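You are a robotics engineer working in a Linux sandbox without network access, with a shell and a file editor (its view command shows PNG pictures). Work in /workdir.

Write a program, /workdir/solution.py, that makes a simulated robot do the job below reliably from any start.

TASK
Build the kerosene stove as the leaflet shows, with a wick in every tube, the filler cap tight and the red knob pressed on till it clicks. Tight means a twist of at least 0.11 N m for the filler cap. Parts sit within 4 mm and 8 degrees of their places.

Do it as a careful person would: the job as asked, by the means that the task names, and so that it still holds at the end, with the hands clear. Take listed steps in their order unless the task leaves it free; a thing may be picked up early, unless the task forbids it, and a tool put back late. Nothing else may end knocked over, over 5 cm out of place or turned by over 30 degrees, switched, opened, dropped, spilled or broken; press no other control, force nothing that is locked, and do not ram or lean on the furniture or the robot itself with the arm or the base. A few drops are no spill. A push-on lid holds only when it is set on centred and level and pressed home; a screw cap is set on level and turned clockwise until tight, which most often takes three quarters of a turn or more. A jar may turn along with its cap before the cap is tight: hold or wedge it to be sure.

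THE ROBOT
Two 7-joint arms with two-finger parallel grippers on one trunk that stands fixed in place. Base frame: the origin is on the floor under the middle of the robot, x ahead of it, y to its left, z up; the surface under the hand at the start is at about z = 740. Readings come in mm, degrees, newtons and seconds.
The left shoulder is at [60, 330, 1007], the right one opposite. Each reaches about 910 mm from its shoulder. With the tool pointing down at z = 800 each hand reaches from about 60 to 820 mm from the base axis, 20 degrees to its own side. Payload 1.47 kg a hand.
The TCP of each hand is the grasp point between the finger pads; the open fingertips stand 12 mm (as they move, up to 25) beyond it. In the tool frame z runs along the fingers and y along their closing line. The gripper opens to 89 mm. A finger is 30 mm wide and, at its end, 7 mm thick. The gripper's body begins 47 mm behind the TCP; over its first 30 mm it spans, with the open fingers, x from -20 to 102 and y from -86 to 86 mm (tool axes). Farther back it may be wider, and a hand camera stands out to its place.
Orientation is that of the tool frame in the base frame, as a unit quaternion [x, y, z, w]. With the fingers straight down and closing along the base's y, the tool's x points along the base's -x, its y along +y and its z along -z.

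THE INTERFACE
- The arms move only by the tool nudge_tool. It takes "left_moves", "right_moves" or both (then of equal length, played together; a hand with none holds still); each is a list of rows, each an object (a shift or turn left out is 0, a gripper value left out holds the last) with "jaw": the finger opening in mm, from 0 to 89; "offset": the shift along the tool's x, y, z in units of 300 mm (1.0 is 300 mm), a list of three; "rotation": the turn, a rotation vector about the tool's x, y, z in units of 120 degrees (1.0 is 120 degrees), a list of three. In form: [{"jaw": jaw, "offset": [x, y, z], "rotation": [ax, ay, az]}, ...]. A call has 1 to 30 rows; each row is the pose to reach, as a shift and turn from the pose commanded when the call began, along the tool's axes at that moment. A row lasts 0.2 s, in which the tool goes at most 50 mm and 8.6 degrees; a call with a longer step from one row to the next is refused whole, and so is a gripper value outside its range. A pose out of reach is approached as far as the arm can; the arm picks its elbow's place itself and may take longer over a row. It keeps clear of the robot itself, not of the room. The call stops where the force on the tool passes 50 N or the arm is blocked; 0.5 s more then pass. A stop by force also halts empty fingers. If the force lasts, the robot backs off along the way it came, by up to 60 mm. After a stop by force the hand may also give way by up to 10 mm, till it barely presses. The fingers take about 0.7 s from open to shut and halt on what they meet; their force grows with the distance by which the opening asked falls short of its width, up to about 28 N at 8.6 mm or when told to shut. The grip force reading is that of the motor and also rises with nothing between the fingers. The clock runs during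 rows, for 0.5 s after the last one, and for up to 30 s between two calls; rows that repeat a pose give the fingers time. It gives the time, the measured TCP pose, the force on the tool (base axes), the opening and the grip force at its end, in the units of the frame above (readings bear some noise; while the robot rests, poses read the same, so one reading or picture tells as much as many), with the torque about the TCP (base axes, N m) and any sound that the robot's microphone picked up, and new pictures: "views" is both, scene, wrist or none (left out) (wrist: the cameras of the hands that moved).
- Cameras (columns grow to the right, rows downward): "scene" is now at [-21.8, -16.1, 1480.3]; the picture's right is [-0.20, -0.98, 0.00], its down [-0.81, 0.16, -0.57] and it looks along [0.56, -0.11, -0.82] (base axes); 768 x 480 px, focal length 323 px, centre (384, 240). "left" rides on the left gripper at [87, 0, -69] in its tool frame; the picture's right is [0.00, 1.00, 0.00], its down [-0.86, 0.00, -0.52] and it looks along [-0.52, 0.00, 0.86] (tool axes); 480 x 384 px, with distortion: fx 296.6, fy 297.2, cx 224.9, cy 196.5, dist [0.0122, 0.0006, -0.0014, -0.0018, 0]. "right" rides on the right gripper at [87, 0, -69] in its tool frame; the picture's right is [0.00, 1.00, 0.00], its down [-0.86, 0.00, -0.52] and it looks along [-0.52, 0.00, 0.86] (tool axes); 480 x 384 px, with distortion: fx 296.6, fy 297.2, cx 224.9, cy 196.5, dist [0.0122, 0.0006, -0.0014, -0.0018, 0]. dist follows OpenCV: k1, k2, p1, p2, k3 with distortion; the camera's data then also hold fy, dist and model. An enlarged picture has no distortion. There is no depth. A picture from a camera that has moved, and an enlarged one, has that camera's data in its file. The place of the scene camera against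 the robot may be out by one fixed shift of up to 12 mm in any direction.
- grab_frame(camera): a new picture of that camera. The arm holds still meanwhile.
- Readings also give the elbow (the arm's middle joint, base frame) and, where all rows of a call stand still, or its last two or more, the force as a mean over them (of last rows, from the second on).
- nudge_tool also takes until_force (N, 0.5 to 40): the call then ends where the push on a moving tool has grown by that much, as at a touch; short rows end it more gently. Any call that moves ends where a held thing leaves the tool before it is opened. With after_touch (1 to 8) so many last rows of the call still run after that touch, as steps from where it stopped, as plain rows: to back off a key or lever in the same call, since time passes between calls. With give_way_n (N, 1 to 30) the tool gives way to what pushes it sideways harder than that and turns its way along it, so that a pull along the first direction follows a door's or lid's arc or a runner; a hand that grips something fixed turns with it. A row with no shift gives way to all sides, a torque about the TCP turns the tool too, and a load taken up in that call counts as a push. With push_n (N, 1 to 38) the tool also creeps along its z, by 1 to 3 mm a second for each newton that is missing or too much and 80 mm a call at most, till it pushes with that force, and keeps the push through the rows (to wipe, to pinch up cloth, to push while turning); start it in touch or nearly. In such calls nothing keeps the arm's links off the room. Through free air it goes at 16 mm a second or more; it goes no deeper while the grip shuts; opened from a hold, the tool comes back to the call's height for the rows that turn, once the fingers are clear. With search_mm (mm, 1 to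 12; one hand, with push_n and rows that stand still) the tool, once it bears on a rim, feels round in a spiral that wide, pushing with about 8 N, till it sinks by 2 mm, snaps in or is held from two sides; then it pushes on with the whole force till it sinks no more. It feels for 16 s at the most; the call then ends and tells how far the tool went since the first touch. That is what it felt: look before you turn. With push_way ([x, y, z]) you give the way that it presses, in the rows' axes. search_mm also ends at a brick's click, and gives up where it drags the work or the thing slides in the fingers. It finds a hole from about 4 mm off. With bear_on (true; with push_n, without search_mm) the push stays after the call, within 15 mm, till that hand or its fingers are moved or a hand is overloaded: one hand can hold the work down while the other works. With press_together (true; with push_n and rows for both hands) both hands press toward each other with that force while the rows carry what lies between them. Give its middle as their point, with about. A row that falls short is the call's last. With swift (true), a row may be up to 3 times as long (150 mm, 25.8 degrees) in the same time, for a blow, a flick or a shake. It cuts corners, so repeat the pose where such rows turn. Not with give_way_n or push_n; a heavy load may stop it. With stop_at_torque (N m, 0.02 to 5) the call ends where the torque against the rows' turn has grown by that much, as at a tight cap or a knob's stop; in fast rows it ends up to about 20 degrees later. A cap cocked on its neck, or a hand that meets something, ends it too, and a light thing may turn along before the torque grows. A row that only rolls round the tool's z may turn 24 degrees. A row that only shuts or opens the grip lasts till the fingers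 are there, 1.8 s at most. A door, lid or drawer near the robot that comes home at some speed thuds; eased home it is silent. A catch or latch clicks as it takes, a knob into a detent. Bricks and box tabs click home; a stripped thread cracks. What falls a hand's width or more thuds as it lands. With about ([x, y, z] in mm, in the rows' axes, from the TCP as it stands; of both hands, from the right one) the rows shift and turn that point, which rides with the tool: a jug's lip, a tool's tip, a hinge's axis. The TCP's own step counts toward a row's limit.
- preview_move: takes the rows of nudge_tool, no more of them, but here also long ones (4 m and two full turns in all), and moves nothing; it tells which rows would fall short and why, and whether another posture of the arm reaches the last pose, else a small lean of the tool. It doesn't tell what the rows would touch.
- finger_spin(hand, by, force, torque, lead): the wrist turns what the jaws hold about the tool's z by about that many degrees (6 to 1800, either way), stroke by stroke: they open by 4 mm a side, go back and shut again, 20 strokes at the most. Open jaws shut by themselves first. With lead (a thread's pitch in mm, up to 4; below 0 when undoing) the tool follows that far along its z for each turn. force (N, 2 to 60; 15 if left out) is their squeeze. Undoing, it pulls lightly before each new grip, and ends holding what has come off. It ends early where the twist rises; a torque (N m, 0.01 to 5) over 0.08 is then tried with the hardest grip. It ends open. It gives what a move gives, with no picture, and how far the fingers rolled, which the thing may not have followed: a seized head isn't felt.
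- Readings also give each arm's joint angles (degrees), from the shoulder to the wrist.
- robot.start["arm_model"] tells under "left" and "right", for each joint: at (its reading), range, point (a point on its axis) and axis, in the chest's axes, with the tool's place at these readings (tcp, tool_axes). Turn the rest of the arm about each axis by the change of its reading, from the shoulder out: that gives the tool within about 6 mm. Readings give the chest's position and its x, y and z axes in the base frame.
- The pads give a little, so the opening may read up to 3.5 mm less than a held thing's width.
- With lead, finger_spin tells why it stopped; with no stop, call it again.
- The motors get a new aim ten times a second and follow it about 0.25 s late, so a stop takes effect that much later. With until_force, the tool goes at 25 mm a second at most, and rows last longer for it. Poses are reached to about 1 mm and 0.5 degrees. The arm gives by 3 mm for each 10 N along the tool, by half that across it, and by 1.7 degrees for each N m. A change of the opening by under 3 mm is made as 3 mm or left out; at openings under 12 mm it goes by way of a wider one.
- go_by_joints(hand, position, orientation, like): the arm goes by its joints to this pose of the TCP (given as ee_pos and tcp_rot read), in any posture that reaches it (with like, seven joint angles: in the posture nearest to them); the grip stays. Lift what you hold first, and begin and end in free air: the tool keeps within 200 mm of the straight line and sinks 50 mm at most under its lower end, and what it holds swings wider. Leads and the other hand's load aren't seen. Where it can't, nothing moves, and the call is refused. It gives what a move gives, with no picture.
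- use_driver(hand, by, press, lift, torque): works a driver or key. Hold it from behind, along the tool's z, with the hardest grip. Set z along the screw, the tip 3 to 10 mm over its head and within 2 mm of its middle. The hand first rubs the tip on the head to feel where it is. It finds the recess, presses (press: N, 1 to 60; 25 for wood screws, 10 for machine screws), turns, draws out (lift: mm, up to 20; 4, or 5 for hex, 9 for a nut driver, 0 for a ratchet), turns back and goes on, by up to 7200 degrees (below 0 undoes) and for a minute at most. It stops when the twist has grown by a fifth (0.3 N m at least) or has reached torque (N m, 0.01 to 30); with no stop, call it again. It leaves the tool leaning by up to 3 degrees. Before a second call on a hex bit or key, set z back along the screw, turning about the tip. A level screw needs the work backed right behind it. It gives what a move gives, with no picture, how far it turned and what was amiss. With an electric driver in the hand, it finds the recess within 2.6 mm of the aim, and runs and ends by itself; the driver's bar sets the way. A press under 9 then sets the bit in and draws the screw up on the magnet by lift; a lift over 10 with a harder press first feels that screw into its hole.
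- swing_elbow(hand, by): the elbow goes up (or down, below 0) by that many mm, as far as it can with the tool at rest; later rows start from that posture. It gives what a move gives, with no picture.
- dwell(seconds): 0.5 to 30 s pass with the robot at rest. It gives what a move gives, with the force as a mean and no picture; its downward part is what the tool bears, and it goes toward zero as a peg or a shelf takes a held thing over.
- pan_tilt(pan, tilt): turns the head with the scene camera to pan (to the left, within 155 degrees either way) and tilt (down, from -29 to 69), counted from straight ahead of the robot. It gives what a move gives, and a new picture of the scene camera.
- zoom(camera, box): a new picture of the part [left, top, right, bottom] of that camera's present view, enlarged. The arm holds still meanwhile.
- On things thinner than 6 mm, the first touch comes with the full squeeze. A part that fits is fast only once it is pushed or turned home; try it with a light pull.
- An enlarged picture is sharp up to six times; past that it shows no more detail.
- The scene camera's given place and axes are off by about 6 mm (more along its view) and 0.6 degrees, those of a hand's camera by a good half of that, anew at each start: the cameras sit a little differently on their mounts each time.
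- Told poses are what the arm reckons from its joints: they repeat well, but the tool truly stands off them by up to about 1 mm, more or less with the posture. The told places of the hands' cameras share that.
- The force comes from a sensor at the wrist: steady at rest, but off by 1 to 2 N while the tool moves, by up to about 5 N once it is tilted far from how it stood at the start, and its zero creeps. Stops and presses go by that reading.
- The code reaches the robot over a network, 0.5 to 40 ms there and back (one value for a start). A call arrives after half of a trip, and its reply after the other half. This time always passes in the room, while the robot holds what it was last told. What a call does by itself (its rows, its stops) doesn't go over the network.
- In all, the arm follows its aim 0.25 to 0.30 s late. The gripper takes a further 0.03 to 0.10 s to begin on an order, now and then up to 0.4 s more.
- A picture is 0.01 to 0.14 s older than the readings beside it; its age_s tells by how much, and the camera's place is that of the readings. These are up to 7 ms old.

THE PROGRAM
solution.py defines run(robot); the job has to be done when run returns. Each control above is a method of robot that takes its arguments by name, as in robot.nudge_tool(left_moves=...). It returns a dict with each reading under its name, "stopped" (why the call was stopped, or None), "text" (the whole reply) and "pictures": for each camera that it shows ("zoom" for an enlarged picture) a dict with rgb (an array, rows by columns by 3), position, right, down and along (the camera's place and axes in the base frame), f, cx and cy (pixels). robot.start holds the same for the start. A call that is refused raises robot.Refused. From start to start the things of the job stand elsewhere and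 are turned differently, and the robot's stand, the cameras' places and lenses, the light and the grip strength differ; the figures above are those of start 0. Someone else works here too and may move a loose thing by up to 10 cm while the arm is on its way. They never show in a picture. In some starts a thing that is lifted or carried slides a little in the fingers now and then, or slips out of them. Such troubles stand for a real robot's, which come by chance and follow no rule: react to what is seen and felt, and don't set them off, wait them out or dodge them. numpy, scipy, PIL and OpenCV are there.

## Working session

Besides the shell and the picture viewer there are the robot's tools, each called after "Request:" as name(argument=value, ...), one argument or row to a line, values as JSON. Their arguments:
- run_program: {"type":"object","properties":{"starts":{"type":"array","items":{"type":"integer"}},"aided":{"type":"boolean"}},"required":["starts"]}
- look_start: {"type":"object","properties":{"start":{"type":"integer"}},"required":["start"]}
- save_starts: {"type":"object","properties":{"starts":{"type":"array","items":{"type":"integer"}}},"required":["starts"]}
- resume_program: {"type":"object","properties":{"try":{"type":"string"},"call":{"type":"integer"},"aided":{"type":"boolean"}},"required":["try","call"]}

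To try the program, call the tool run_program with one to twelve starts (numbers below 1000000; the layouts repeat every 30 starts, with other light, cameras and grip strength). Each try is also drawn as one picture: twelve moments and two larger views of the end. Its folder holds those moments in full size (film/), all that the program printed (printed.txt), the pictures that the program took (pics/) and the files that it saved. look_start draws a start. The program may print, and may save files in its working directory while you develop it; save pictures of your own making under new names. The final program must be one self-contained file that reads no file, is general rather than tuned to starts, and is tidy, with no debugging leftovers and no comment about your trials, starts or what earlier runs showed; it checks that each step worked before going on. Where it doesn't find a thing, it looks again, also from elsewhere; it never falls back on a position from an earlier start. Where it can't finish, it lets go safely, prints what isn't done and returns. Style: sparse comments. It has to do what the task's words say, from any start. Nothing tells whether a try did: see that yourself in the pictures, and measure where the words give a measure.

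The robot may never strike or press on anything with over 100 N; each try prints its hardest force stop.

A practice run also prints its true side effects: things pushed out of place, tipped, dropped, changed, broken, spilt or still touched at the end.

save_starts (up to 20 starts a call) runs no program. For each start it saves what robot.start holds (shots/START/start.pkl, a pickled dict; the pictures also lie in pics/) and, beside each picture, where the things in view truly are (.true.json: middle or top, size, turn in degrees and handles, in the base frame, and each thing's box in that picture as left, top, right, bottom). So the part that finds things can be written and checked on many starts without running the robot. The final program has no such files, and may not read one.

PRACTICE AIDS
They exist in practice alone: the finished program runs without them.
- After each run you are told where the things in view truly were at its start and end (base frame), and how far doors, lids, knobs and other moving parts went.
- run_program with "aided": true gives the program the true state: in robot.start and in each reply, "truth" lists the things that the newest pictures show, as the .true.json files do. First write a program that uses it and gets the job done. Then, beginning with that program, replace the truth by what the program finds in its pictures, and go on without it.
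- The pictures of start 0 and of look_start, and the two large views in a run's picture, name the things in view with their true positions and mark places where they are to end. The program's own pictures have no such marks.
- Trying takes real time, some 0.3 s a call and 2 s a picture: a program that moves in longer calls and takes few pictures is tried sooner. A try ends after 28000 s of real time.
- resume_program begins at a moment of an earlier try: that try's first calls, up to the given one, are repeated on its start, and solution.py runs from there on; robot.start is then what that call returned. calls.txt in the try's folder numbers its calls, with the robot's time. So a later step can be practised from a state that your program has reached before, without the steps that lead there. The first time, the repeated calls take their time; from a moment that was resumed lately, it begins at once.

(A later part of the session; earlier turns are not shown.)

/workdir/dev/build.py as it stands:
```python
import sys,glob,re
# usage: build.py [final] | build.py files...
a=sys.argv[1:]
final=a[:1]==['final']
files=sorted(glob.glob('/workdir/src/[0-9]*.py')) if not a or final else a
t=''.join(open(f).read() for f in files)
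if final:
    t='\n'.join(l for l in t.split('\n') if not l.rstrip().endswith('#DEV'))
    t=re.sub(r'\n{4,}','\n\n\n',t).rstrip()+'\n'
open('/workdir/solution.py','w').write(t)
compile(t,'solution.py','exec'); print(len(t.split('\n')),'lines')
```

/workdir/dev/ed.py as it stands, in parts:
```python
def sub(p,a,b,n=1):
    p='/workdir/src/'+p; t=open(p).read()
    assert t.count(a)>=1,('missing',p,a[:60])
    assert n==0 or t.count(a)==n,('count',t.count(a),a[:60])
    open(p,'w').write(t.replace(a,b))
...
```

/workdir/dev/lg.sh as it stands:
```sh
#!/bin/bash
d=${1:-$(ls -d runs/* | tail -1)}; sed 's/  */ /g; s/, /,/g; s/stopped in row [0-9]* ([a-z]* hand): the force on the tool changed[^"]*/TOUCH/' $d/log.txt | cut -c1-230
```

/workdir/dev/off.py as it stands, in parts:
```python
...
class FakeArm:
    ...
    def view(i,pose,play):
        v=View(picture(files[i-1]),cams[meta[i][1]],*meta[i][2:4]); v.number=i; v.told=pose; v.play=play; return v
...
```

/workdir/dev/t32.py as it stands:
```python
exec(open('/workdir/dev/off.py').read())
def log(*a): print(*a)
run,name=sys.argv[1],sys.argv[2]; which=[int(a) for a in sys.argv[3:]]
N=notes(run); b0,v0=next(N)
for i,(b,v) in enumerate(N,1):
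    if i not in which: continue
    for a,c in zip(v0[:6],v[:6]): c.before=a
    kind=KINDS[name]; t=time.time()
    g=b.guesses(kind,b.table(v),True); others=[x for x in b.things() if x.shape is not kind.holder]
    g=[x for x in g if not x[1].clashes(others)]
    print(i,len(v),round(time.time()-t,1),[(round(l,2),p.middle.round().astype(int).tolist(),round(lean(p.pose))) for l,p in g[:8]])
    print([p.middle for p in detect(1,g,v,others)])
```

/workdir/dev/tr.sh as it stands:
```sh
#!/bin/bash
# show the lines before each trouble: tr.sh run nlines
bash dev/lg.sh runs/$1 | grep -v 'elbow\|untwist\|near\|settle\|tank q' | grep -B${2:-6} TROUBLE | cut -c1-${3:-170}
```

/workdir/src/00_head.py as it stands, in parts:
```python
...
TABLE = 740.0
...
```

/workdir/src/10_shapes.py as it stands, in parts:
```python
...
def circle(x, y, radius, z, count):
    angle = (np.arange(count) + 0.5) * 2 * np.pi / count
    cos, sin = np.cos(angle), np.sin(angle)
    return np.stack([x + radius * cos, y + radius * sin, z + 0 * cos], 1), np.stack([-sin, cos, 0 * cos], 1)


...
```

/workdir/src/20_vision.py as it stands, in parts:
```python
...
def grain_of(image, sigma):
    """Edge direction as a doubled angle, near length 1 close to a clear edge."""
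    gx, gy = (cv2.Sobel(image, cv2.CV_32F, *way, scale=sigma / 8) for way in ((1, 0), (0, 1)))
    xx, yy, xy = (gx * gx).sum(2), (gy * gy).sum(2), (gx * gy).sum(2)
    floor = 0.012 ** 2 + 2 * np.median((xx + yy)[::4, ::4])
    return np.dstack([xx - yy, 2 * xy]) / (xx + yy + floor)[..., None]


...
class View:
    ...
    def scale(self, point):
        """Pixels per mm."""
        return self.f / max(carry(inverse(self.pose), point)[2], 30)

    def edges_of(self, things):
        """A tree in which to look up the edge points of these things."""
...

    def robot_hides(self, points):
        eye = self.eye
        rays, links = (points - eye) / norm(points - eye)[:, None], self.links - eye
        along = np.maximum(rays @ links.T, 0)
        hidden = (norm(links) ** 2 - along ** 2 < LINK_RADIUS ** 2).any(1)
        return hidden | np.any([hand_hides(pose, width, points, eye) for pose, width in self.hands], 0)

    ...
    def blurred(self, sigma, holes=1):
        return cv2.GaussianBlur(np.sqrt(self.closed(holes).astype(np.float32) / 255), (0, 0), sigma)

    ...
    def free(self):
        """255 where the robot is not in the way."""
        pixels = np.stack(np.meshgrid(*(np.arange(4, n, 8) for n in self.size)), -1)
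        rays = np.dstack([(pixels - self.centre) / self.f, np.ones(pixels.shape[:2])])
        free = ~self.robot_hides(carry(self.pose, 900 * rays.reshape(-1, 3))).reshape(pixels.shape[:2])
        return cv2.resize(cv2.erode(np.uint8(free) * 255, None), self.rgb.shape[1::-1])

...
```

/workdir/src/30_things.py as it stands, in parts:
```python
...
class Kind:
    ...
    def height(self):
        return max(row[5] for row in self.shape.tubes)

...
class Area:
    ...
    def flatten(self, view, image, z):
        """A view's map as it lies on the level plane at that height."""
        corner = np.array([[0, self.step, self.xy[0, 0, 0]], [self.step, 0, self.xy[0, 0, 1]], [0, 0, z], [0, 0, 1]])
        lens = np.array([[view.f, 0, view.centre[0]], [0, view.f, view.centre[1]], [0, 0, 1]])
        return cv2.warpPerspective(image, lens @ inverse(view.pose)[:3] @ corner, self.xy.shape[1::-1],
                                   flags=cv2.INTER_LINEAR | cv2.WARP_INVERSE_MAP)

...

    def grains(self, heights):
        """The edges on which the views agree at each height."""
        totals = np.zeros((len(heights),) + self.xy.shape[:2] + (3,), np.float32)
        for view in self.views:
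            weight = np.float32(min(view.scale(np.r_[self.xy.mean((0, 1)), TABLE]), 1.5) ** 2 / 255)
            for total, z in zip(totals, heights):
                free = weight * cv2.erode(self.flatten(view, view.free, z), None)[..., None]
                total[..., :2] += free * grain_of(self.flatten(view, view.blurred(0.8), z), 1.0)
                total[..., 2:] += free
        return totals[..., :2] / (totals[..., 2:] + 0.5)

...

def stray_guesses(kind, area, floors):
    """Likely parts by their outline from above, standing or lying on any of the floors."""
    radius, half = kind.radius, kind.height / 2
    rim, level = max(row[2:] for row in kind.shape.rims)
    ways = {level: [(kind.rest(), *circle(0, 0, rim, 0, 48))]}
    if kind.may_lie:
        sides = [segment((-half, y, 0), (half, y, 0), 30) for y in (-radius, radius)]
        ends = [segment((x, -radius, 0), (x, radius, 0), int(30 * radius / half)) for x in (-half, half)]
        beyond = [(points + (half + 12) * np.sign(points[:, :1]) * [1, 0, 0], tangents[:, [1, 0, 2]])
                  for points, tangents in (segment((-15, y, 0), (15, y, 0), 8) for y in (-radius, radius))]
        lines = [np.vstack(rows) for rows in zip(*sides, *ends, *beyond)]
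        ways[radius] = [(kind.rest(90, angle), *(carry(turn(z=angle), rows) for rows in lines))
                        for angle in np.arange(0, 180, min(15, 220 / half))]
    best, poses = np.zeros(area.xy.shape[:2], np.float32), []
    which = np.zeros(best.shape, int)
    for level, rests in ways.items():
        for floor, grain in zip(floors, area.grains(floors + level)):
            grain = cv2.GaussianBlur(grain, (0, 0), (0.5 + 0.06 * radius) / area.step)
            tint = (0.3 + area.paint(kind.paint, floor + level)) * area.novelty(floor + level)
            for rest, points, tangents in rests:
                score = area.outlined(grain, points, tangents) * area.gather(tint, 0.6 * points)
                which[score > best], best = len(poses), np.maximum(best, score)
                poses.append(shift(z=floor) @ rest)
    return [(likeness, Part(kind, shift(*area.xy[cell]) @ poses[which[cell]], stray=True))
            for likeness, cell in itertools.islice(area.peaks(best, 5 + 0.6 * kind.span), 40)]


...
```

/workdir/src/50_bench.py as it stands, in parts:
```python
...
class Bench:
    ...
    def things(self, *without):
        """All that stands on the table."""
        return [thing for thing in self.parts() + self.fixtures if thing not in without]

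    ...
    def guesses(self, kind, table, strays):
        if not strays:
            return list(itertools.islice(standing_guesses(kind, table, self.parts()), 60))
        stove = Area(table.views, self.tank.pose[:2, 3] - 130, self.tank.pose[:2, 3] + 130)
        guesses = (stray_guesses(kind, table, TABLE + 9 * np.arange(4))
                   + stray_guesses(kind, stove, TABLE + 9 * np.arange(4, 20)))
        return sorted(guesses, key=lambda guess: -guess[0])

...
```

```bash
cd /workdir && cat > /tmp/e.py <<'EOF'
import sys; sys.path.insert(0,'dev')
from ed import sub, between
B,N,T,S,A,V='60_build.py','50_bench.py','30_things.py','10_shapes.py','40_arm.py','20_vision.py'
sub(V,"""    def robot_hides(self""",'''    def unexplained(self, things, scale):
        """255 where neither the robot nor an edge of these things shows."""
        mask = self.free.copy()
        for pixel in self.edges_of(things).data[:, :2].round().astype(int).tolist():
            cv2.circle(mask, pixel, round(1.5 + 1.5 * scale), 0, -1)
        return mask

    def robot_hides(self''')
sub(T,'''    def grains(self, heights):
        """The edges on which the views agree at each height."""''','''    def grains(self, heights, known):
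        """The edges on which the views agree at each height, apart from those of the known things."""''')
sub(T,"""            weight = np.float32(min(view.scale(np.r_[self.xy.mean((0, 1)), TABLE]), 1.5) ** 2 / 255)
""","""            scale = view.scale(np.r_[self.xy.mean((0, 1)), TABLE])
            weight, unknown = np.float32(min(scale, 1.5) ** 2 / 255), view.unexplained(known, min(scale, 3))
""")
sub(T,"""                total[..., :2] += free * grain_of(self.flatten(view, view.blurred(0.8), z), 1.0)
""","""                grain = grain_of(self.flatten(view, view.blurred(0.8), z), 1.0)
                total[..., :2] += free * grain * (self.flatten(view, unknown, z) > 128)[..., None]
""")
sub(T,"def stray_guesses(kind, area, floors):","def stray_guesses(kind, area, floors, known):")
sub(T,"area.grains(floors + level)","area.grains(floors + level, known)")
sub(N,"""        guesses = (stray_guesses(kind, table, TABLE + 9 * np.arange(4))
                   + stray_guesses(kind, stove, TABLE + 9 * np.arange(4, 20)))""","""        guesses = (stray_guesses(kind, table, TABLE + 9 * np.arange(4), self.things())
                   + stray_guesses(kind, stove, TABLE + 9 * np.arange(4, 20), self.things()))""")
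EOF
python3 /tmp/e.py; python3 dev/t32.py 130 wick 1 2 3 4 5;  python3 dev/t32.py 126 wick 1 2
```

```text
1 10 11.6 [(0.48, [421, 151, 784], 0), (0.44, [227, -199, 754], 90), (0.4, [221, -269, 745], 90), (0.39, [221, -247, 745], 90), (0.38, [259, -231, 763], 90), (0.36, [255, -209, 772], 90), (0.36, [221, -179, 772], 90), (0.36, [221, -221, 745], 90)]
wick [(0.48, 0.27), (0.44, 0.28), (0.4, 0.31), (0.39, 0.3), (0.38, 0.24), (0.36, 0.31), (0.36, 0.28), (0.36, 0.34), (0.35, 0.36), (0.33, 0.21), (0.32, 0.26), (0.31, 0.37), (0.31, 0.78)]
[array([394.54, 142.33, 776.43])]
2 24 16.0 [(0.39, [297, -191, 745], 90), (0.36, [397, 143, 775], 0), (0.33, [319, -191, 745], 90), (0.3, [229, -191, 745], 90), (0.28, [269, -235, 745], 90), (0.28, [229, -213, 745], 90), (0.27, [341, -193, 745], 90), (0.25, [255, -213, 772], 90)]
wick [(0.39, 0.31), (0.36, 0.71)]
[array([394.41, 141.96, 776.79])]
3 10 11.4 [(0.44, [383, 140, 784], 0), (0.44, [211, -252, 772], 90), (0.38, [217, -272, 754], 90), (0.36, [299, -188, 754], 90), (0.34, [211, -230, 772], 90), (0.33, [267, -218, 745], 90), (0.3, [217, -298, 754], 90), (0.3, [361, 132, 775], 0)]
wick [(0.44, 0.5), (0.44, 0.33), (0.38, 0.3), (0.36, 0.31), (0.34, 0.3), (0.33, 0.28), (0.3, 0.32), (0.3, 0.79)]
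[array([359.31, 131.91, 776.28])]
4 24 16.6 [(0.36, [313, -196, 754], 90), (0.33, [361, 132, 775], 0), (0.32, [339, -192, 754], 90), (0.29, [225, -124, 745], 90), (0.28, [361, -192, 745], 90), (0.27, [293, -190, 745], 90), (0.27, [385, -192, 754], 90), (0.27, [379, 152, 775], 0)]
wick [(0.36, 0.4), (0.33, 0.71)]
[array([359.3 , 131.75, 776.44])]
5 24 15.5 [(0.38, [311, -192, 745], 90), (0.37, [361, 132, 775], 0), (0.31, [223, -62, 745], 90), (0.31, [229, -188, 754], 90), (0.3, [331, 278, 766], 0), (0.29, [379, 152, 775], 0), (0.29, [223, -84, 745], 90), (0.29, [267, -218, 745], 90)]
wick [(0.38, 0.36), (0.37, 0.76)]
[array([359.31, 132.08, 776.04])]
1 10 10.1 [(0.45, [419, 16, 808], 90), (0.35, [221, -122, 745], 90), (0.33, [257, -252, 763], 90), (0.32, [265, -232, 745], 90), (0.32, [563, 110, 745], 90), (0.31, [399, 6, 829], 0), (0.3, [221, -144, 745], 90), (0.3, [377, 16, 871], 90)]
wick [(0.45, 0.7)]
[array([420.39,  18.72, 806.36])]
2 10 10.3 [(0.33, [463, 92, 781], 90), (0.3, [563, 110, 745], 90), (0.28, [467, 86, 772], 90), (0.27, [771, 246, 793], 0), (0.27, [441, 92, 790], 90), (0.26, [351, 284, 766], 0), (0.26, [423, 18, 808], 90), (0.25, [489, 88, 745], 90)]
wick [(0.33, 0.31), (0.3, 0.44), (0.28, 0.28), (0.27, 0.13), (0.27, 0.37), (0.26, 0.16), (0.26, 0.26), (0.25, 0.35), (0.25, 0.33), (0.25, 0.14), (0.24, 0.1), (0.24, 0.45), (0.22, 0.34), (0.22, 0.02), (0.22, 0.09)]
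[array([570.51, 111.04, 746.32])]
```

```bash
cd /workdir && python3 dev/build.py src/*.py dev/p_drop.py
```

```text
2214 lines
```

Request:
run_program(
  starts=[134,135,136,137,138,139],
)

```text
start 134: the program ran to its end; ended at 1382 s after 759 calls; force stops 0; side effects: none; picture: runs/024_start134/film.png
truly, at the start (base frame, mm): stove tank middle [419.0, 50.0, 790.0], turned -94.0 degrees; wick middle [236.0, 356.0, 776.0], turned -87.0 degrees; wick middle [238.0, 317.0, 776.0], turned -87.0 degrees; wick middle [240.0, 277.0, 776.0], turned -87.0 degrees; wick middle [275.0, 399.0, 776.0], turned -87.0 degrees; wick middle [278.0, 359.0, 776.0], turned -87.0 degrees; wick middle [280.0, 319.0, 776.0], turned -87.0 degrees; wick middle [282.0, 279.0, 776.0], turned -87.0 degrees; inner sleeve middle [636.0, -127.0, 782.0], turned -42.0 degrees; outer sleeve middle [251.0, -318.0, 799.0], turned 163.0 degrees; heat shield middle [523.0, -287.0, 806.0], turned 177.0 degrees; flame spreader middle [413.0, -140.0, 762.0], turned -90.0 degrees; stove leg middle [250.0, -130.0, 818.0], turned -90.0 degrees; stove leg middle [295.0, -130.0, 818.0], turned -90.0 degrees; stove leg middle [340.0, -130.0, 818.0], turned -90.0 degrees; pot ring middle [464.0, 428.0, 762.0], turned -1.0 degrees
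truly, at the end (base frame, mm): stove tank middle [420.0, 50.0, 790.0], turned -94.0 degrees; wick middle [436.0, 90.0, 838.0], turned -97.0 degrees; wick middle [431.0, 7.0, 838.0], turned -111.0 degrees; inner sleeve middle [420.0, 50.0, 853.0], turned -16.0 degrees; outer sleeve middle [419.0, 50.0, 853.0], turned -52.0 degrees; heat shield middle [420.0, 49.0, 852.0], turned -143.0 degrees; flame spreader middle [420.0, 50.0, 901.0], turned -73.0 degrees; stove leg middle [367.0, -29.0, 864.0], turned -97.0 degrees; stove leg middle [377.0, 135.0, 864.0], turned -73.0 degrees; stove leg middle [515.0, 44.0, 864.0], turned -87.0 degrees; pot ring middle [419.0, 49.0, 933.0], turned -94.0 degrees; filler cap middle [461.0, -34.0, 810.0], turned 1.0 degrees; wick knob middle [326.0, 56.0, 817.0], turned 2.0 degrees; wick board middle [377.0, 345.0, 753.0], turned -87.0 degrees; burner board middle [385.0, -235.0, 759.0], turned -90.0 degrees
Trying again: the red knob slipped out of the fingers.
Trying again: the wick slipped out of the fingers.
Trying again: the wick slipped out of the fingers.
Trying again: the wick slipped out of the fingers.
Trying again: the heat shield slipped out of the fingers.
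Trying again: the leg slipped out of the fingers.
The stove is built.

start 135: the program ran to its end; ended at 2077 s after 974 calls; force stops 0; side effects: none; picture: runs/024_start135/film.png
truly, at the start (base frame, mm): stove tank middle [402.0, 70.0, 790.0], turned -87.0 degrees; wick middle [245.0, 375.0, 776.0], turned -90.0 degrees; wick middle [245.0, 335.0, 776.0], turned -90.0 degrees; wick middle [245.0, 295.0, 776.0], turned -90.0 degrees; wick middle [287.0, 455.0, 776.0], turned -90.0 degrees; wick middle [287.0, 415.0, 776.0], turned -90.0 degrees; wick middle [287.0, 375.0, 776.0], turned -90.0 degrees; wick middle [287.0, 335.0, 776.0], turned -90.0 degrees; wick middle [287.0, 295.0, 776.0], turned -90.0 degrees; inner sleeve middle [563.0, -149.0, 790.0], turned 148.0 degrees; outer sleeve middle [308.0, -277.0, 799.0], turned 162.0 degrees; heat shield middle [507.0, -365.0, 804.0], turned -173.0 degrees; flame spreader middle [413.0, -140.0, 762.0], turned -90.0 degrees; stove leg middle [250.0, -130.0, 818.0], turned -90.0 degrees; stove leg middle [295.0, -130.0, 818.0], turned -90.0 degrees; stove leg middle [340.0, -130.0, 818.0], turned -90.0 degrees
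truly, at the end (base frame, mm): stove tank middle [404.0, 68.0, 790.0], turned -86.0 degrees; wick middle [421.0, 28.0, 838.0], turned 173.0 degrees; wick middle [415.0, 111.0, 838.0], turned -135.0 degrees; inner sleeve middle [404.0, 68.0, 853.0], turned 178.0 degrees; outer sleeve middle [404.0, 68.0, 853.0], turned -163.0 degrees; heat shield middle [404.0, 69.0, 852.0], turned -112.0 degrees; flame spreader middle [405.0, 68.0, 901.0], turned -71.0 degrees; stove leg middle [263.0, 18.0, 747.0], turned -177.0 degrees; stove leg middle [362.0, -18.0, 864.0], turned -90.0 degrees; stove leg middle [499.0, 74.0, 864.0], turned -86.0 degrees; pot ring middle [438.0, 364.0, 762.0], turned 101.0 degrees; filler cap middle [456.0, -10.0, 810.0], turned 18.0 degrees; wick knob middle [310.0, 62.0, 817.0], turned -57.0 degrees; wick board middle [385.0, 355.0, 753.0], turned -90.0 degrees; burner board middle [385.0, -235.0, 759.0], turned -90.0 degrees
Trying again: the red knob slipped out of the fingers.
Trying again: the filler cap slipped out of the fingers.
Trying again: the wick slipped out of the fingers.
Trying again: the wick slipped out of the fingers.
Trying again: the wick slipped out of the fingers.
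Trying again: the leg slipped out of the fingers.
Trying again: no hand can bring the leg to its place.
Trying again: no hand can bring the leg to its place.
Trying again: no hand can bring the leg to its place.
Trying again: no hand can bring the leg to its place.
Trying again: no hand can bring the leg to its place.
Trying again: no hand can bring the leg to its place.
Stopping: it failed again and again.
Not done: 1 x leg, 1 x pot ring.

start 136: the program ran to its end; ended at 2075 s after 989 calls; force stops 0; side effects: none; picture: runs/024_start136/film.png
truly, at the start (base frame, mm): stove tank middle [615.0, -90.0, 790.0], turned -90.0 degrees; wick middle [428.0, 283.0, 776.0], turned -84.0 degrees; wick middle [432.0, 243.0, 776.0], turned -84.0 degrees; wick middle [436.0, 203.0, 776.0], turned -84.0 degrees; wick middle [440.0, 163.0, 776.0], turned -84.0 degrees; wick middle [443.0, 124.0, 776.0], turned -84.0 degrees; wick middle [470.0, 287.0, 776.0], turned -84.0 degrees; wick middle [473.0, 247.0, 776.0], turned -84.0 degrees; wick middle [477.0, 207.0, 776.0], turned -84.0 degrees; wick middle [481.0, 168.0, 776.0], turned -84.0 degrees; wick middle [485.0, 128.0, 776.0], turned -84.0 degrees; inner sleeve middle [710.0, -290.0, 791.0], turned -90.0 degrees; outer sleeve middle [458.0, -449.0, 799.0], turned 57.0 degrees; heat shield middle [715.0, -474.0, 806.0], turned -145.0 degrees; flame spreader middle [613.0, -290.0, 762.0], turned -90.0 degrees; stove leg middle [450.0, -280.0, 818.0], turned -90.0 degrees
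truly, at the end (base frame, mm): stove tank middle [615.0, -90.0, 790.0], turned -90.0 degrees; wick middle [571.0, -90.0, 838.0], turned -115.0 degrees; wick middle [580.0, -116.0, 838.0], turned -114.0 degrees; wick middle [602.0, -132.0, 838.0], turned -109.0 degrees; wick middle [629.0, -131.0, 838.0], turned -120.0 degrees; wick middle [651.0, -115.0, 838.0], turned -114.0 degrees; wick middle [580.0, -64.0, 838.0], turned -114.0 degrees; wick middle [602.0, -47.0, 838.0], turned -105.0 degrees; wick middle [628.0, -48.0, 838.0], turned -104.0 degrees; wick middle [652.0, -64.0, 838.0], turned -104.0 degrees; wick middle [659.0, -89.0, 838.0], turned -109.0 degrees; inner sleeve middle [615.0, -90.0, 853.0], turned -70.0 degrees; outer sleeve middle [615.0, -89.0, 853.0], turned 103.0 degrees; heat shield middle [616.0, -90.0, 852.0], turned -116.0 degrees; flame spreader middle [615.0, -91.0, 901.0], turned -69.0 degrees; stove leg middle [568.0, -172.0, 864.0], turned -78.0 degrees
Trying again: the red knob slipped out of the fingers.
Trying again: the filler cap slipped out of the fingers.
Trying again: the wick slipped out of the fingers.
Trying again: the leg slipped out of the fingers.
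Trying again: no hand can bring the leg to its place.
Trying again: no hand can bring the leg to its place.
Trying again: no hand can bring the leg to its place.
Trying again: no hand can bring the leg to its place.
Trying again: no hand can bring the leg to its place.
Trying again: no hand can bring the leg to its place.
Trying again: no hand can bring the leg to its place.
Stopping: it failed again and again.
Not done: 1 x leg, 1 x pot ring.

start 137: the program ran to its end; ended at 2713 s after 1312 calls; force stops 0; side effects: none; picture: runs/024_start137/film.png
truly, at the start (base frame, mm): stove tank middle [570.0, 58.0, 790.0], turned -180.0 degrees; wick middle [378.0, 430.0, 776.0], turned -87.0 degrees; wick middle [380.0, 391.0, 776.0], turned -87.0 degrees; wick middle [382.0, 351.0, 776.0], turned -87.0 degrees; wick middle [385.0, 311.0, 776.0], turned -87.0 degrees; wick middle [387.0, 271.0, 776.0], turned -87.0 degrees; wick middle [419.0, 433.0, 776.0], turned -87.0 degrees; wick middle [422.0, 393.0, 776.0], turned -87.0 degrees; wick middle [424.0, 353.0, 776.0], turned -87.0 degrees; wick middle [427.0, 313.0, 776.0], turned -87.0 degrees; wick middle [429.0, 273.0, 776.0], turned -87.0 degrees; inner sleeve middle [739.0, -132.0, 788.0], turned 126.0 degrees; outer sleeve middle [420.0, -301.0, 799.0], turned 41.0 degrees; heat shield middle [688.0, -297.0, 806.0], turned -82.0 degrees; flame spreader middle [578.0, -142.0, 762.0], turned -84.0 degrees; stove leg middle [415.0, -149.0, 818.0], turned -84.0 degrees
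truly, at the end (base frame, mm): stove tank middle [570.0, 59.0, 790.0], turned 180.0 degrees; wick middle [529.0, 73.0, 838.0], turned -132.0 degrees; wick middle [545.0, 94.0, 838.0], turned -122.0 degrees; wick middle [528.0, 46.0, 838.0], turned -128.0 degrees; wick middle [596.0, 23.0, 838.0], turned -106.0 degrees; wick middle [612.0, 45.0, 838.0], turned -102.0 degrees; wick middle [545.0, 23.0, 838.0], turned -126.0 degrees; wick middle [570.0, 15.0, 838.0], turned -127.0 degrees; wick middle [570.0, 103.0, 838.0], turned -111.0 degrees; wick middle [597.0, 95.0, 838.0], turned -107.0 degrees; wick middle [612.0, 72.0, 838.0], turned -99.0 degrees; inner sleeve middle [570.0, 60.0, 853.0], turned 146.0 degrees; outer sleeve middle [570.0, 59.0, 853.0], turned 71.0 degrees; heat shield middle [570.0, 59.0, 852.0], turned -42.0 degrees; flame spreader middle [570.0, 61.0, 901.0], turned -65.0 degrees; stove leg middle [417.0, -148.0, 818.0], turned -84.0 degrees
Trying again: the filler cap slipped out of the fingers.
Trying again: the wick slipped out of the fingers.
Trying again: the wick slipped out of the fingers.
Trying again: the wick slipped out of the fingers.
Trying again: no hand can bring the wick to its place.
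Trying again: no hand can bring the wick to its place.
Trying again: the inner sleeve slipped out of the fingers.
Trying again: the heat shield slipped out of the fingers.
Trying again: the leg slipped out of the fingers.
Trying again: the fingers met something on the way to the leg.
Trying again: the fingers met something on the way to the leg.
Trying again: the fingers met something on the way to the leg.
Trying again: the fingers met something on the way to the leg.
Trying again: the fingers met something on the way to the leg.
Trying again: the fingers met something on the way to the leg.
Stopping: it failed again and again.
Not done: 2 x leg, 1 x pot ring.

start 138: the program ran to its end; ended at 1260 s after 659 calls; force stops 0; side effects: none; picture: runs/024_start138/film.png
truly, at the start (base frame, mm): stove tank middle [458.0, 74.0, 790.0], turned -92.0 degrees; wick middle [242.0, 462.0, 776.0], turned -92.0 degrees; wick middle [241.0, 422.0, 776.0], turned -92.0 degrees; wick middle [240.0, 382.0, 776.0], turned -92.0 degrees; wick middle [239.0, 342.0, 776.0], turned -92.0 degrees; wick middle [237.0, 302.0, 776.0], turned -92.0 degrees; wick middle [284.0, 460.0, 776.0], turned -92.0 degrees; wick middle [283.0, 420.0, 776.0], turned -92.0 degrees; wick middle [282.0, 380.0, 776.0], turned -92.0 degrees; wick middle [281.0, 340.0, 776.0], turned -92.0 degrees; wick middle [279.0, 300.0, 776.0], turned -92.0 degrees; inner sleeve middle [512.0, -109.0, 791.0], turned 22.0 degrees; outer sleeve middle [241.0, -241.0, 799.0], turned 5.0 degrees; heat shield middle [429.0, -344.0, 806.0], turned 131.0 degrees; flame spreader middle [416.0, -180.0, 762.0], turned 14.0 degrees; stove leg middle [250.0, -130.0, 818.0], turned -90.0 degrees
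truly, at the end (base frame, mm): stove tank middle [458.0, 74.0, 790.0], turned -91.0 degrees; wick middle [473.0, 116.0, 838.0], turned -116.0 degrees; wick middle [422.0, 50.0, 838.0], turned -158.0 degrees; wick middle [444.0, 33.0, 838.0], turned -150.0 degrees; wick middle [471.0, 32.0, 838.0], turned -116.0 degrees; wick middle [495.0, 100.0, 838.0], turned -33.0 degrees; wick middle [502.0, 74.0, 838.0], turned -113.0 degrees; inner sleeve middle [459.0, 74.0, 853.0], turned 40.0 degrees; outer sleeve middle [459.0, 74.0, 853.0], turned 124.0 degrees; heat shield middle [458.0, 74.0, 852.0], turned 176.0 degrees; flame spreader middle [460.0, 74.0, 901.0], turned 38.0 degrees; stove leg middle [409.0, -7.0, 864.0], turned -80.0 degrees; stove leg middle [413.0, 158.0, 864.0], turned -59.0 degrees; stove leg middle [553.0, 72.0, 864.0], turned -82.0 degrees; pot ring middle [460.0, 74.0, 933.0], turned 149.0 degrees; filler cap middle [503.0, -8.0, 810.0], turned -33.0 degrees
Trying again: out of reach.
Trying again: the leg slipped out of the fingers.
Trying again: the leg slipped out of the fingers.
Trying again: the leg slipped out of the fingers.
The stove is built.

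start 139: the program ran to its end; ended at 2062 s after 1070 calls; force stops 0; side effects: none; picture: runs/024_start139/film.png
truly, at the start (base frame, mm): stove tank middle [531.0, 7.0, 790.0], turned 15.0 degrees; wick middle [395.0, 405.0, 776.0], turned -90.0 degrees; wick middle [395.0, 365.0, 776.0], turned -90.0 degrees; wick middle [395.0, 325.0, 776.0], turned -90.0 degrees; wick middle [395.0, 285.0, 776.0], turned -90.0 degrees; wick middle [395.0, 245.0, 776.0], turned -90.0 degrees; wick middle [437.0, 405.0, 776.0], turned -90.0 degrees; wick middle [437.0, 365.0, 776.0], turned -90.0 degrees; wick middle [437.0, 325.0, 776.0], turned -90.0 degrees; wick middle [437.0, 285.0, 776.0], turned -90.0 degrees; wick middle [437.0, 245.0, 776.0], turned -90.0 degrees; inner sleeve middle [772.0, -154.0, 782.0], turned 60.0 degrees; outer sleeve middle [441.0, -447.0, 797.0], turned -64.0 degrees; heat shield middle [637.0, -358.0, 806.0], turned 16.0 degrees; flame spreader middle [563.0, -190.0, 762.0], turned -90.0 degrees; stove leg middle [400.0, -180.0, 818.0], turned -90.0 degrees
truly, at the end (base frame, mm): stove tank middle [531.0, 8.0, 790.0], turned 15.0 degrees; wick middle [487.0, 10.0, 838.0], turned -140.0 degrees; wick middle [497.0, 36.0, 838.0], turned -130.0 degrees; wick middle [519.0, 50.0, 838.0], turned -133.0 degrees; wick middle [547.0, 49.0, 838.0], turned -110.0 degrees; wick middle [568.0, 32.0, 838.0], turned -110.0 degrees; wick middle [494.0, -17.0, 838.0], turned -145.0 degrees; wick middle [515.0, -33.0, 838.0], turned -135.0 degrees; wick middle [542.0, -35.0, 838.0], turned -118.0 degrees; wick middle [565.0, -20.0, 838.0], turned -120.0 degrees; wick middle [575.0, 6.0, 838.0], turned -110.0 degrees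; inner sleeve middle [532.0, 8.0, 853.0], turned 79.0 degrees; outer sleeve middle [530.0, 8.0, 853.0], turned 112.0 degrees; heat shield middle [530.0, 7.0, 852.0], turned 54.0 degrees; flame spreader middle [532.0, 7.0, 901.0], turned -71.0 degrees; stove leg middle [464.0, -60.0, 864.0], turned -81.0 degrees
Trying again: the red knob slipped out of the fingers.
Trying again: the wick slipped out of the fingers.
Trying again: the fingers missed the wick.
Trying again: the wick slipped out of the fingers.
Trying again: the wick slipped out of the fingers.
Trying again: the inner sleeve slipped out of the fingers.
Trying again: the outer sleeve slipped out of the fingers.
Trying again: the outer sleeve does not line up.
Trying again: there is no place to put the outer sleeve aside.
Trying again: the leg slipped out of the fingers.
Trying again: the pot ring slipped out of the fingers.
The stove is built.
```

```bash
cd /workdir && ls runs | tail -20 && wc -l src/*.py && dev/tr.sh 024_start135 12 200 | tail -80
```

```text
022_start120
022_start121
022_start122
022_start123
022_start129
022_start131
023_start124
023_start125
023_start126
023_start127
023_start128
023_start130
023_start132
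023_start133
024_start134
024_start135
024_start136
024_start137
024_start138
024_start139
    93 src/00_head.py
    26 src/05_dev.py
   196 src/10_shapes.py
   315 src/20_vision.py
   400 src/30_things.py
   207 src/40_arm.py
   373 src/50_bench.py
   577 src/60_build.py
  2187 total
 travel left at 1048 2 2 to [ 312.35 -65.31 1048.29]
 play19 t 1636.7 l [311.3,-64.7,1048.1] y118 l0 F [0.3,0.3,1.2] Tz -0.01 w 29.6 q [75,-2,-17,106,0,76,-3] b76 e [-1. 0.6 -0.2] 
 travel left at 1048 2 2 to [ 330.68 86.82 1048.29]
 play19 t 1641.4 l [329.8,86.7,1048.2] y-132 l0 F [0.4,0.2,1.1] Tz 0.0 w 29.6 q [60,-23,-15,125,-6,77,96] b77 e [-0.9 -0.1 -0.1] 
 travel left at 1150 2 2 to [ 330. 370. 1150.]
 play16 t 1645.3 l [330.0,370.1,1149.9] y-90 l0 F [0.4,0.2,1.0] Tz 0.0 w 29.6 q [40,-44,-26,117,-18,102,106] b82 e [ 0. 0.1 -0.1] 
 ways [(np.float64(0.72),0.65,87),(np.float64(0.69),0.59,90)]
 examined leg q 0.65 [264.48 16.97 745.14]
 leg [264.48 16.97 745.14] lean 86.9 axis [-0.08 1. 0.05]
TROUBLE no hand can bring the leg to its place
--
 play23 t 1716.9 l [230.5,142.6,1149.8] y100 l0 F [0.4,0.4,1.3] Tz -0.01 w 29.6 q [74,-42,-14,120,-10,100,-18] b81 e [ 1.1 -0.3 -0.2] 
 play20 t 1721.5 l [169.0,5.0,1042.7] y8 l0 F [0.4,0.3,1.2] Tz -0.01 w 29.6 q [105,-30,-26,129,-13,78,-87] b77 e [ 0.7 -0.1 0.1] 
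 travel left at 1043 2 2 to [ 303.81 -66.37 1042.56]
 play19 t 1726.1 l [303.9,-66.8,1041.9] y117 l0 F [0.5,0.2,1.3] Tz 0.0 w 29.6 q [83,-2,-24,107,-1,75,-3] b75 e [ 0.1 -0.4 -0.7] 
 travel left at 1043 2 2 to [ 324.66 85.44 1042.56]
 play19 t 1730.8 l [325.0,84.6,1042.1] y-132 l0 F [0.4,0.2,1.1] Tz 0.0 w 29.6 q [67,-24,-20,126,-8,76,98] b76 e [ 0.3 -0.8 -0.5] 
 travel left at 1150 2 2 to [ 330. 370. 1150.]
 play16 t 1734.7 l [331.8,369.2,1149.0] y-90 l0 F [0.5,0.2,1.3] Tz 0.0 w 29.6 q [47,-46,-29,117,-21,104,110] b82 e [ 1.8 -0.8 -1. ] 
 play3 t 1735.9 l [329.7,369.8,1149.9] y-90 l0 F [0.5,0.2,1.3] Tz 0.0 w 29.6 q [46,-46,-29,117,-21,104,110] b82 e [-0.3 -0.2 -0.1] 
 ways [(np.float64(0.71),0.68,91),(np.float64(0.69),0.61,89)]
 examined leg q 0.68 [262.32 15.64 745.19]
 leg [262.32 15.64 745.19] lean 90.8 axis [-0.06 1. -0.01]
TROUBLE no hand can bring the leg to its place
--
 travel left at 1150 2 2 to [ 168.47 4.96 1042.29]
 play23 t 1802.9 l [228.8,142.9,1150.2] y100 l0 F [0.5,0.5,1.4] Tz -0.01 w 29.6 q [68,-41,-11,120,-7,100,-21] b81 e [-0.7 0.1 0.2] 
 play20 t 1807.7 l [167.7,4.9,1043.1] y7 l0 F [0.8,0.2,1.4] Tz 0.0 w 29.6 q [99,-29,-22,129,-10,78,-90] b77 e [-0.8 -0.1 0.8] 
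 travel left at 1042 2 2 to [ 304.01 -66.53 1042.29]
 play19 t 1812.3 l [303.4,-66.6,1042.9] y117 l0 F [0.6,0.3,1.3] Tz 0.0 w 29.6 q [78,-2,-19,107,0,75,-3] b75 e [-0.6 -0.1 0.6] 
 travel left at 1042 2 2 to [ 324.83 85.28 1042.29]
 play19 t 1816.9 l [324.3,85.5,1043.0] y-132 l0 F [0.7,0.3,1.5] Tz 0.0 w 29.6 q [62,-24,-16,127,-6,76,97] b76 e [-0.5 0.2 0.7] 
 travel left at 1150 2 2 to [ 330. 370. 1150.]
 play16 t 1820.8 l [329.9,370.1,1150.7] y-90 l0 F [0.7,0.1,1.5] Tz -0.01 w 29.6 q [42,-44,-27,117,-19,103,107] b82 e [-0.1 0.1 0.7] 
 ways [(np.float64(0.71),0.62,89),(np.float64(0.7),0.68,90)]
 examined leg q 0.62 [262.15 16.78 744.61]
 leg [262.15 16.78 744.61] lean 89.0 axis [ 0.06 -1. 0.02]
TROUBLE no hand can bring the leg to its place
--
 play20 t 1892.2 l [170.5,4.8,1047.7] y8 l0 F [0.8,-0.1,1.4] Tz -0.01 w 29.6 q [101,-29,-23,128,-11,79,-89] b78 e [-0.1 0.2 0.4] 
 travel left at 1047 2 2 to [ 306.47 -66.29 1047.34]
 play19 t 1896.9 l [306.2,-66.3,1047.9] y118 l0 F [0.7,0.1,1.5] Tz -0.02 w 29.6 q [81,-2,-22,106,-1,76,-3] b76 e [-0.3 -0. 0.6] 
 travel left at 1047 2 2 to [ 326.58 85.62 1047.34]
 play19 t 1901.6 l [325.4,84.6,1048.1] y-132 l0 F [0.8,0.0,1.5] Tz -0.01 w 29.6 q [65,-24,-18,125,-8,77,98] b77 e [-1.2 -1. 0.8] 
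 play3 t 1902.8 l [327.0,86.0,1046.9] y-132 l0 F [0.7,0.1,1.5] Tz 0.0 w 29.6 q [65,-24,-18,126,-7,76,98] b76 e [ 0.4 0.4 -0.4] 
 travel left at 1150 2 2 to [ 330. 370. 1150.]
 play16 t 1906.7 l [329.9,371.1,1148.7] y-90 l0 F [0.7,0.1,1.5] Tz 0.01 w 29.6 q [45,-46,-28,117,-20,103,109] b82 e [-0.1 1.1 -1.3] 
 play3 t 1907.9 l [330.1,370.2,1149.8] y-90 l0 F [0.8,0.0,1.5] Tz 0.0 w 29.6 q [45,-45,-28,117,-20,103,109] b82 e [ 0.1 0.2 -0.2] 
 ways [(np.float64(0.76),0.69,90),(np.float64(0.7),0.6,90)]
 examined leg q 0.69 [262.6 16.98 745.99]
 leg [262.6 16.98 745.99] lean 90.3 axis [-0.06 1. -0. ]
TROUBLE no hand can bring the leg to its place
--
 travel left at 1150 2 2 to [ 170.57 4.55 1047.07]
 play23 t 1975.8 l [230.8,142.9,1150.3] y100 l0 F [0.8,0.2,1.4] Tz -0.02 w 29.6 q [71,-41,-13,120,-8,100,-19] b80 e [0. 0.3 0.3] 
 play20 t 1980.4 l [170.1,4.5,1047.5] y8 l0 F [1.0,0.2,1.7] Tz 0.0 w 29.6 q [100,-29,-22,128,-11,78,-89] b78 e [-0.5 -0. 0.4] 
 travel left at 1047 2 2 to [ 306.44 -66.31 1047.07]
 play19 t 1985.0 l [306.1,-66.2,1048.1] y118 l0 F [0.9,0.1,1.3] Tz -0.01 w 29.6 q [81,-2,-22,106,0,76,-3] b76 e [-0.3 0.1 1. ] 
 travel left at 1047 2 2 to [ 326.56 85.6 1047.07]
 play19 t 1989.7 l [326.0,85.0,1047.4] y-132 l0 F [1.1,0.0,1.4] Tz -0.01 w 29.6 q [64,-24,-17,126,-7,77,97] b77 e [-0.6 -0.6 0.3] 
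 travel left at 1150 2 2 to [ 330. 370. 1150.]
 play16 t 1993.6 l [329.6,370.2,1149.7] y-90 l0 F [1.0,0.0,1.4] Tz -0.01 w 29.6 q [44,-45,-28,117,-20,103,108] b82 e [-0.4 0.2 -0.3] 
 ways [(np.float64(0.76),0.69,90),(np.float64(0.7),0.61,90)]
 examined leg q 0.69 [262.63 17.11 745.81]
 leg [262.63 17.11 745.81] lean 90.2 axis [-0.06 1. -0. ]
TROUBLE no hand can bring the leg to its place
--
 travel left at 1150 2 2 to [ 170.49 4.78 1047.54]
 play23 t 2057.5 l [230.1,142.4,1150.3] y100 l0 F [0.8,0.0,1.9] Tz -0.03 w 29.6 q [74,-42,-14,120,-9,101,-17] b80 e [-0.6 -0.3 0.3] 
 play20 t 2062.1 l [170.0,5.1,1047.9] y8 l0 F [0.8,0.0,1.7] Tz -0.02 w 29.6 q [103,-30,-25,128,-12,79,-88] b77 e [-0.5 0.3 0.4] 
 travel left at 1048 2 2 to [ 306.37 -66.06 1047.54]
 play19 t 2066.7 l [305.8,-65.6,1047.7] y118 l0 F [0.7,0.1,1.5] Tz -0.02 w 29.6 q [83,-2,-24,106,-1,76,-3] b76 e [-0.6 0.5 0.2] 
 travel left at 1048 2 2 to [ 326.46 85.85 1047.54]
 play19 t 2071.4 l [326.3,86.1,1047.3] y-132 l0 F [0.9,0.0,1.8] Tz -0.03 w 29.6 q [68,-24,-21,125,-8,77,99] b77 e [-0.2 0.2 -0.2] 
 travel left at 1150 2 2 to [ 330. 370. 1150.]
 play16 t 2075.3 l [329.6,370.2,1149.8] y-90 l0 F [0.9,-0.2,1.7] Tz -0.02 w 29.6 q [46,-46,-29,117,-21,104,110] b82 e [-0.4 0.2 -0.2] 
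 ways [(np.float64(0.69),0.66,90),(np.float64(0.69),0.6,90)]
 examined leg q 0.66 [262.6 16.27 746.53]
 leg [262.6 16.27 746.53] lean 90.2 axis [-0.06 1. -0. ]
TROUBLE no hand can bring the leg to its place
```

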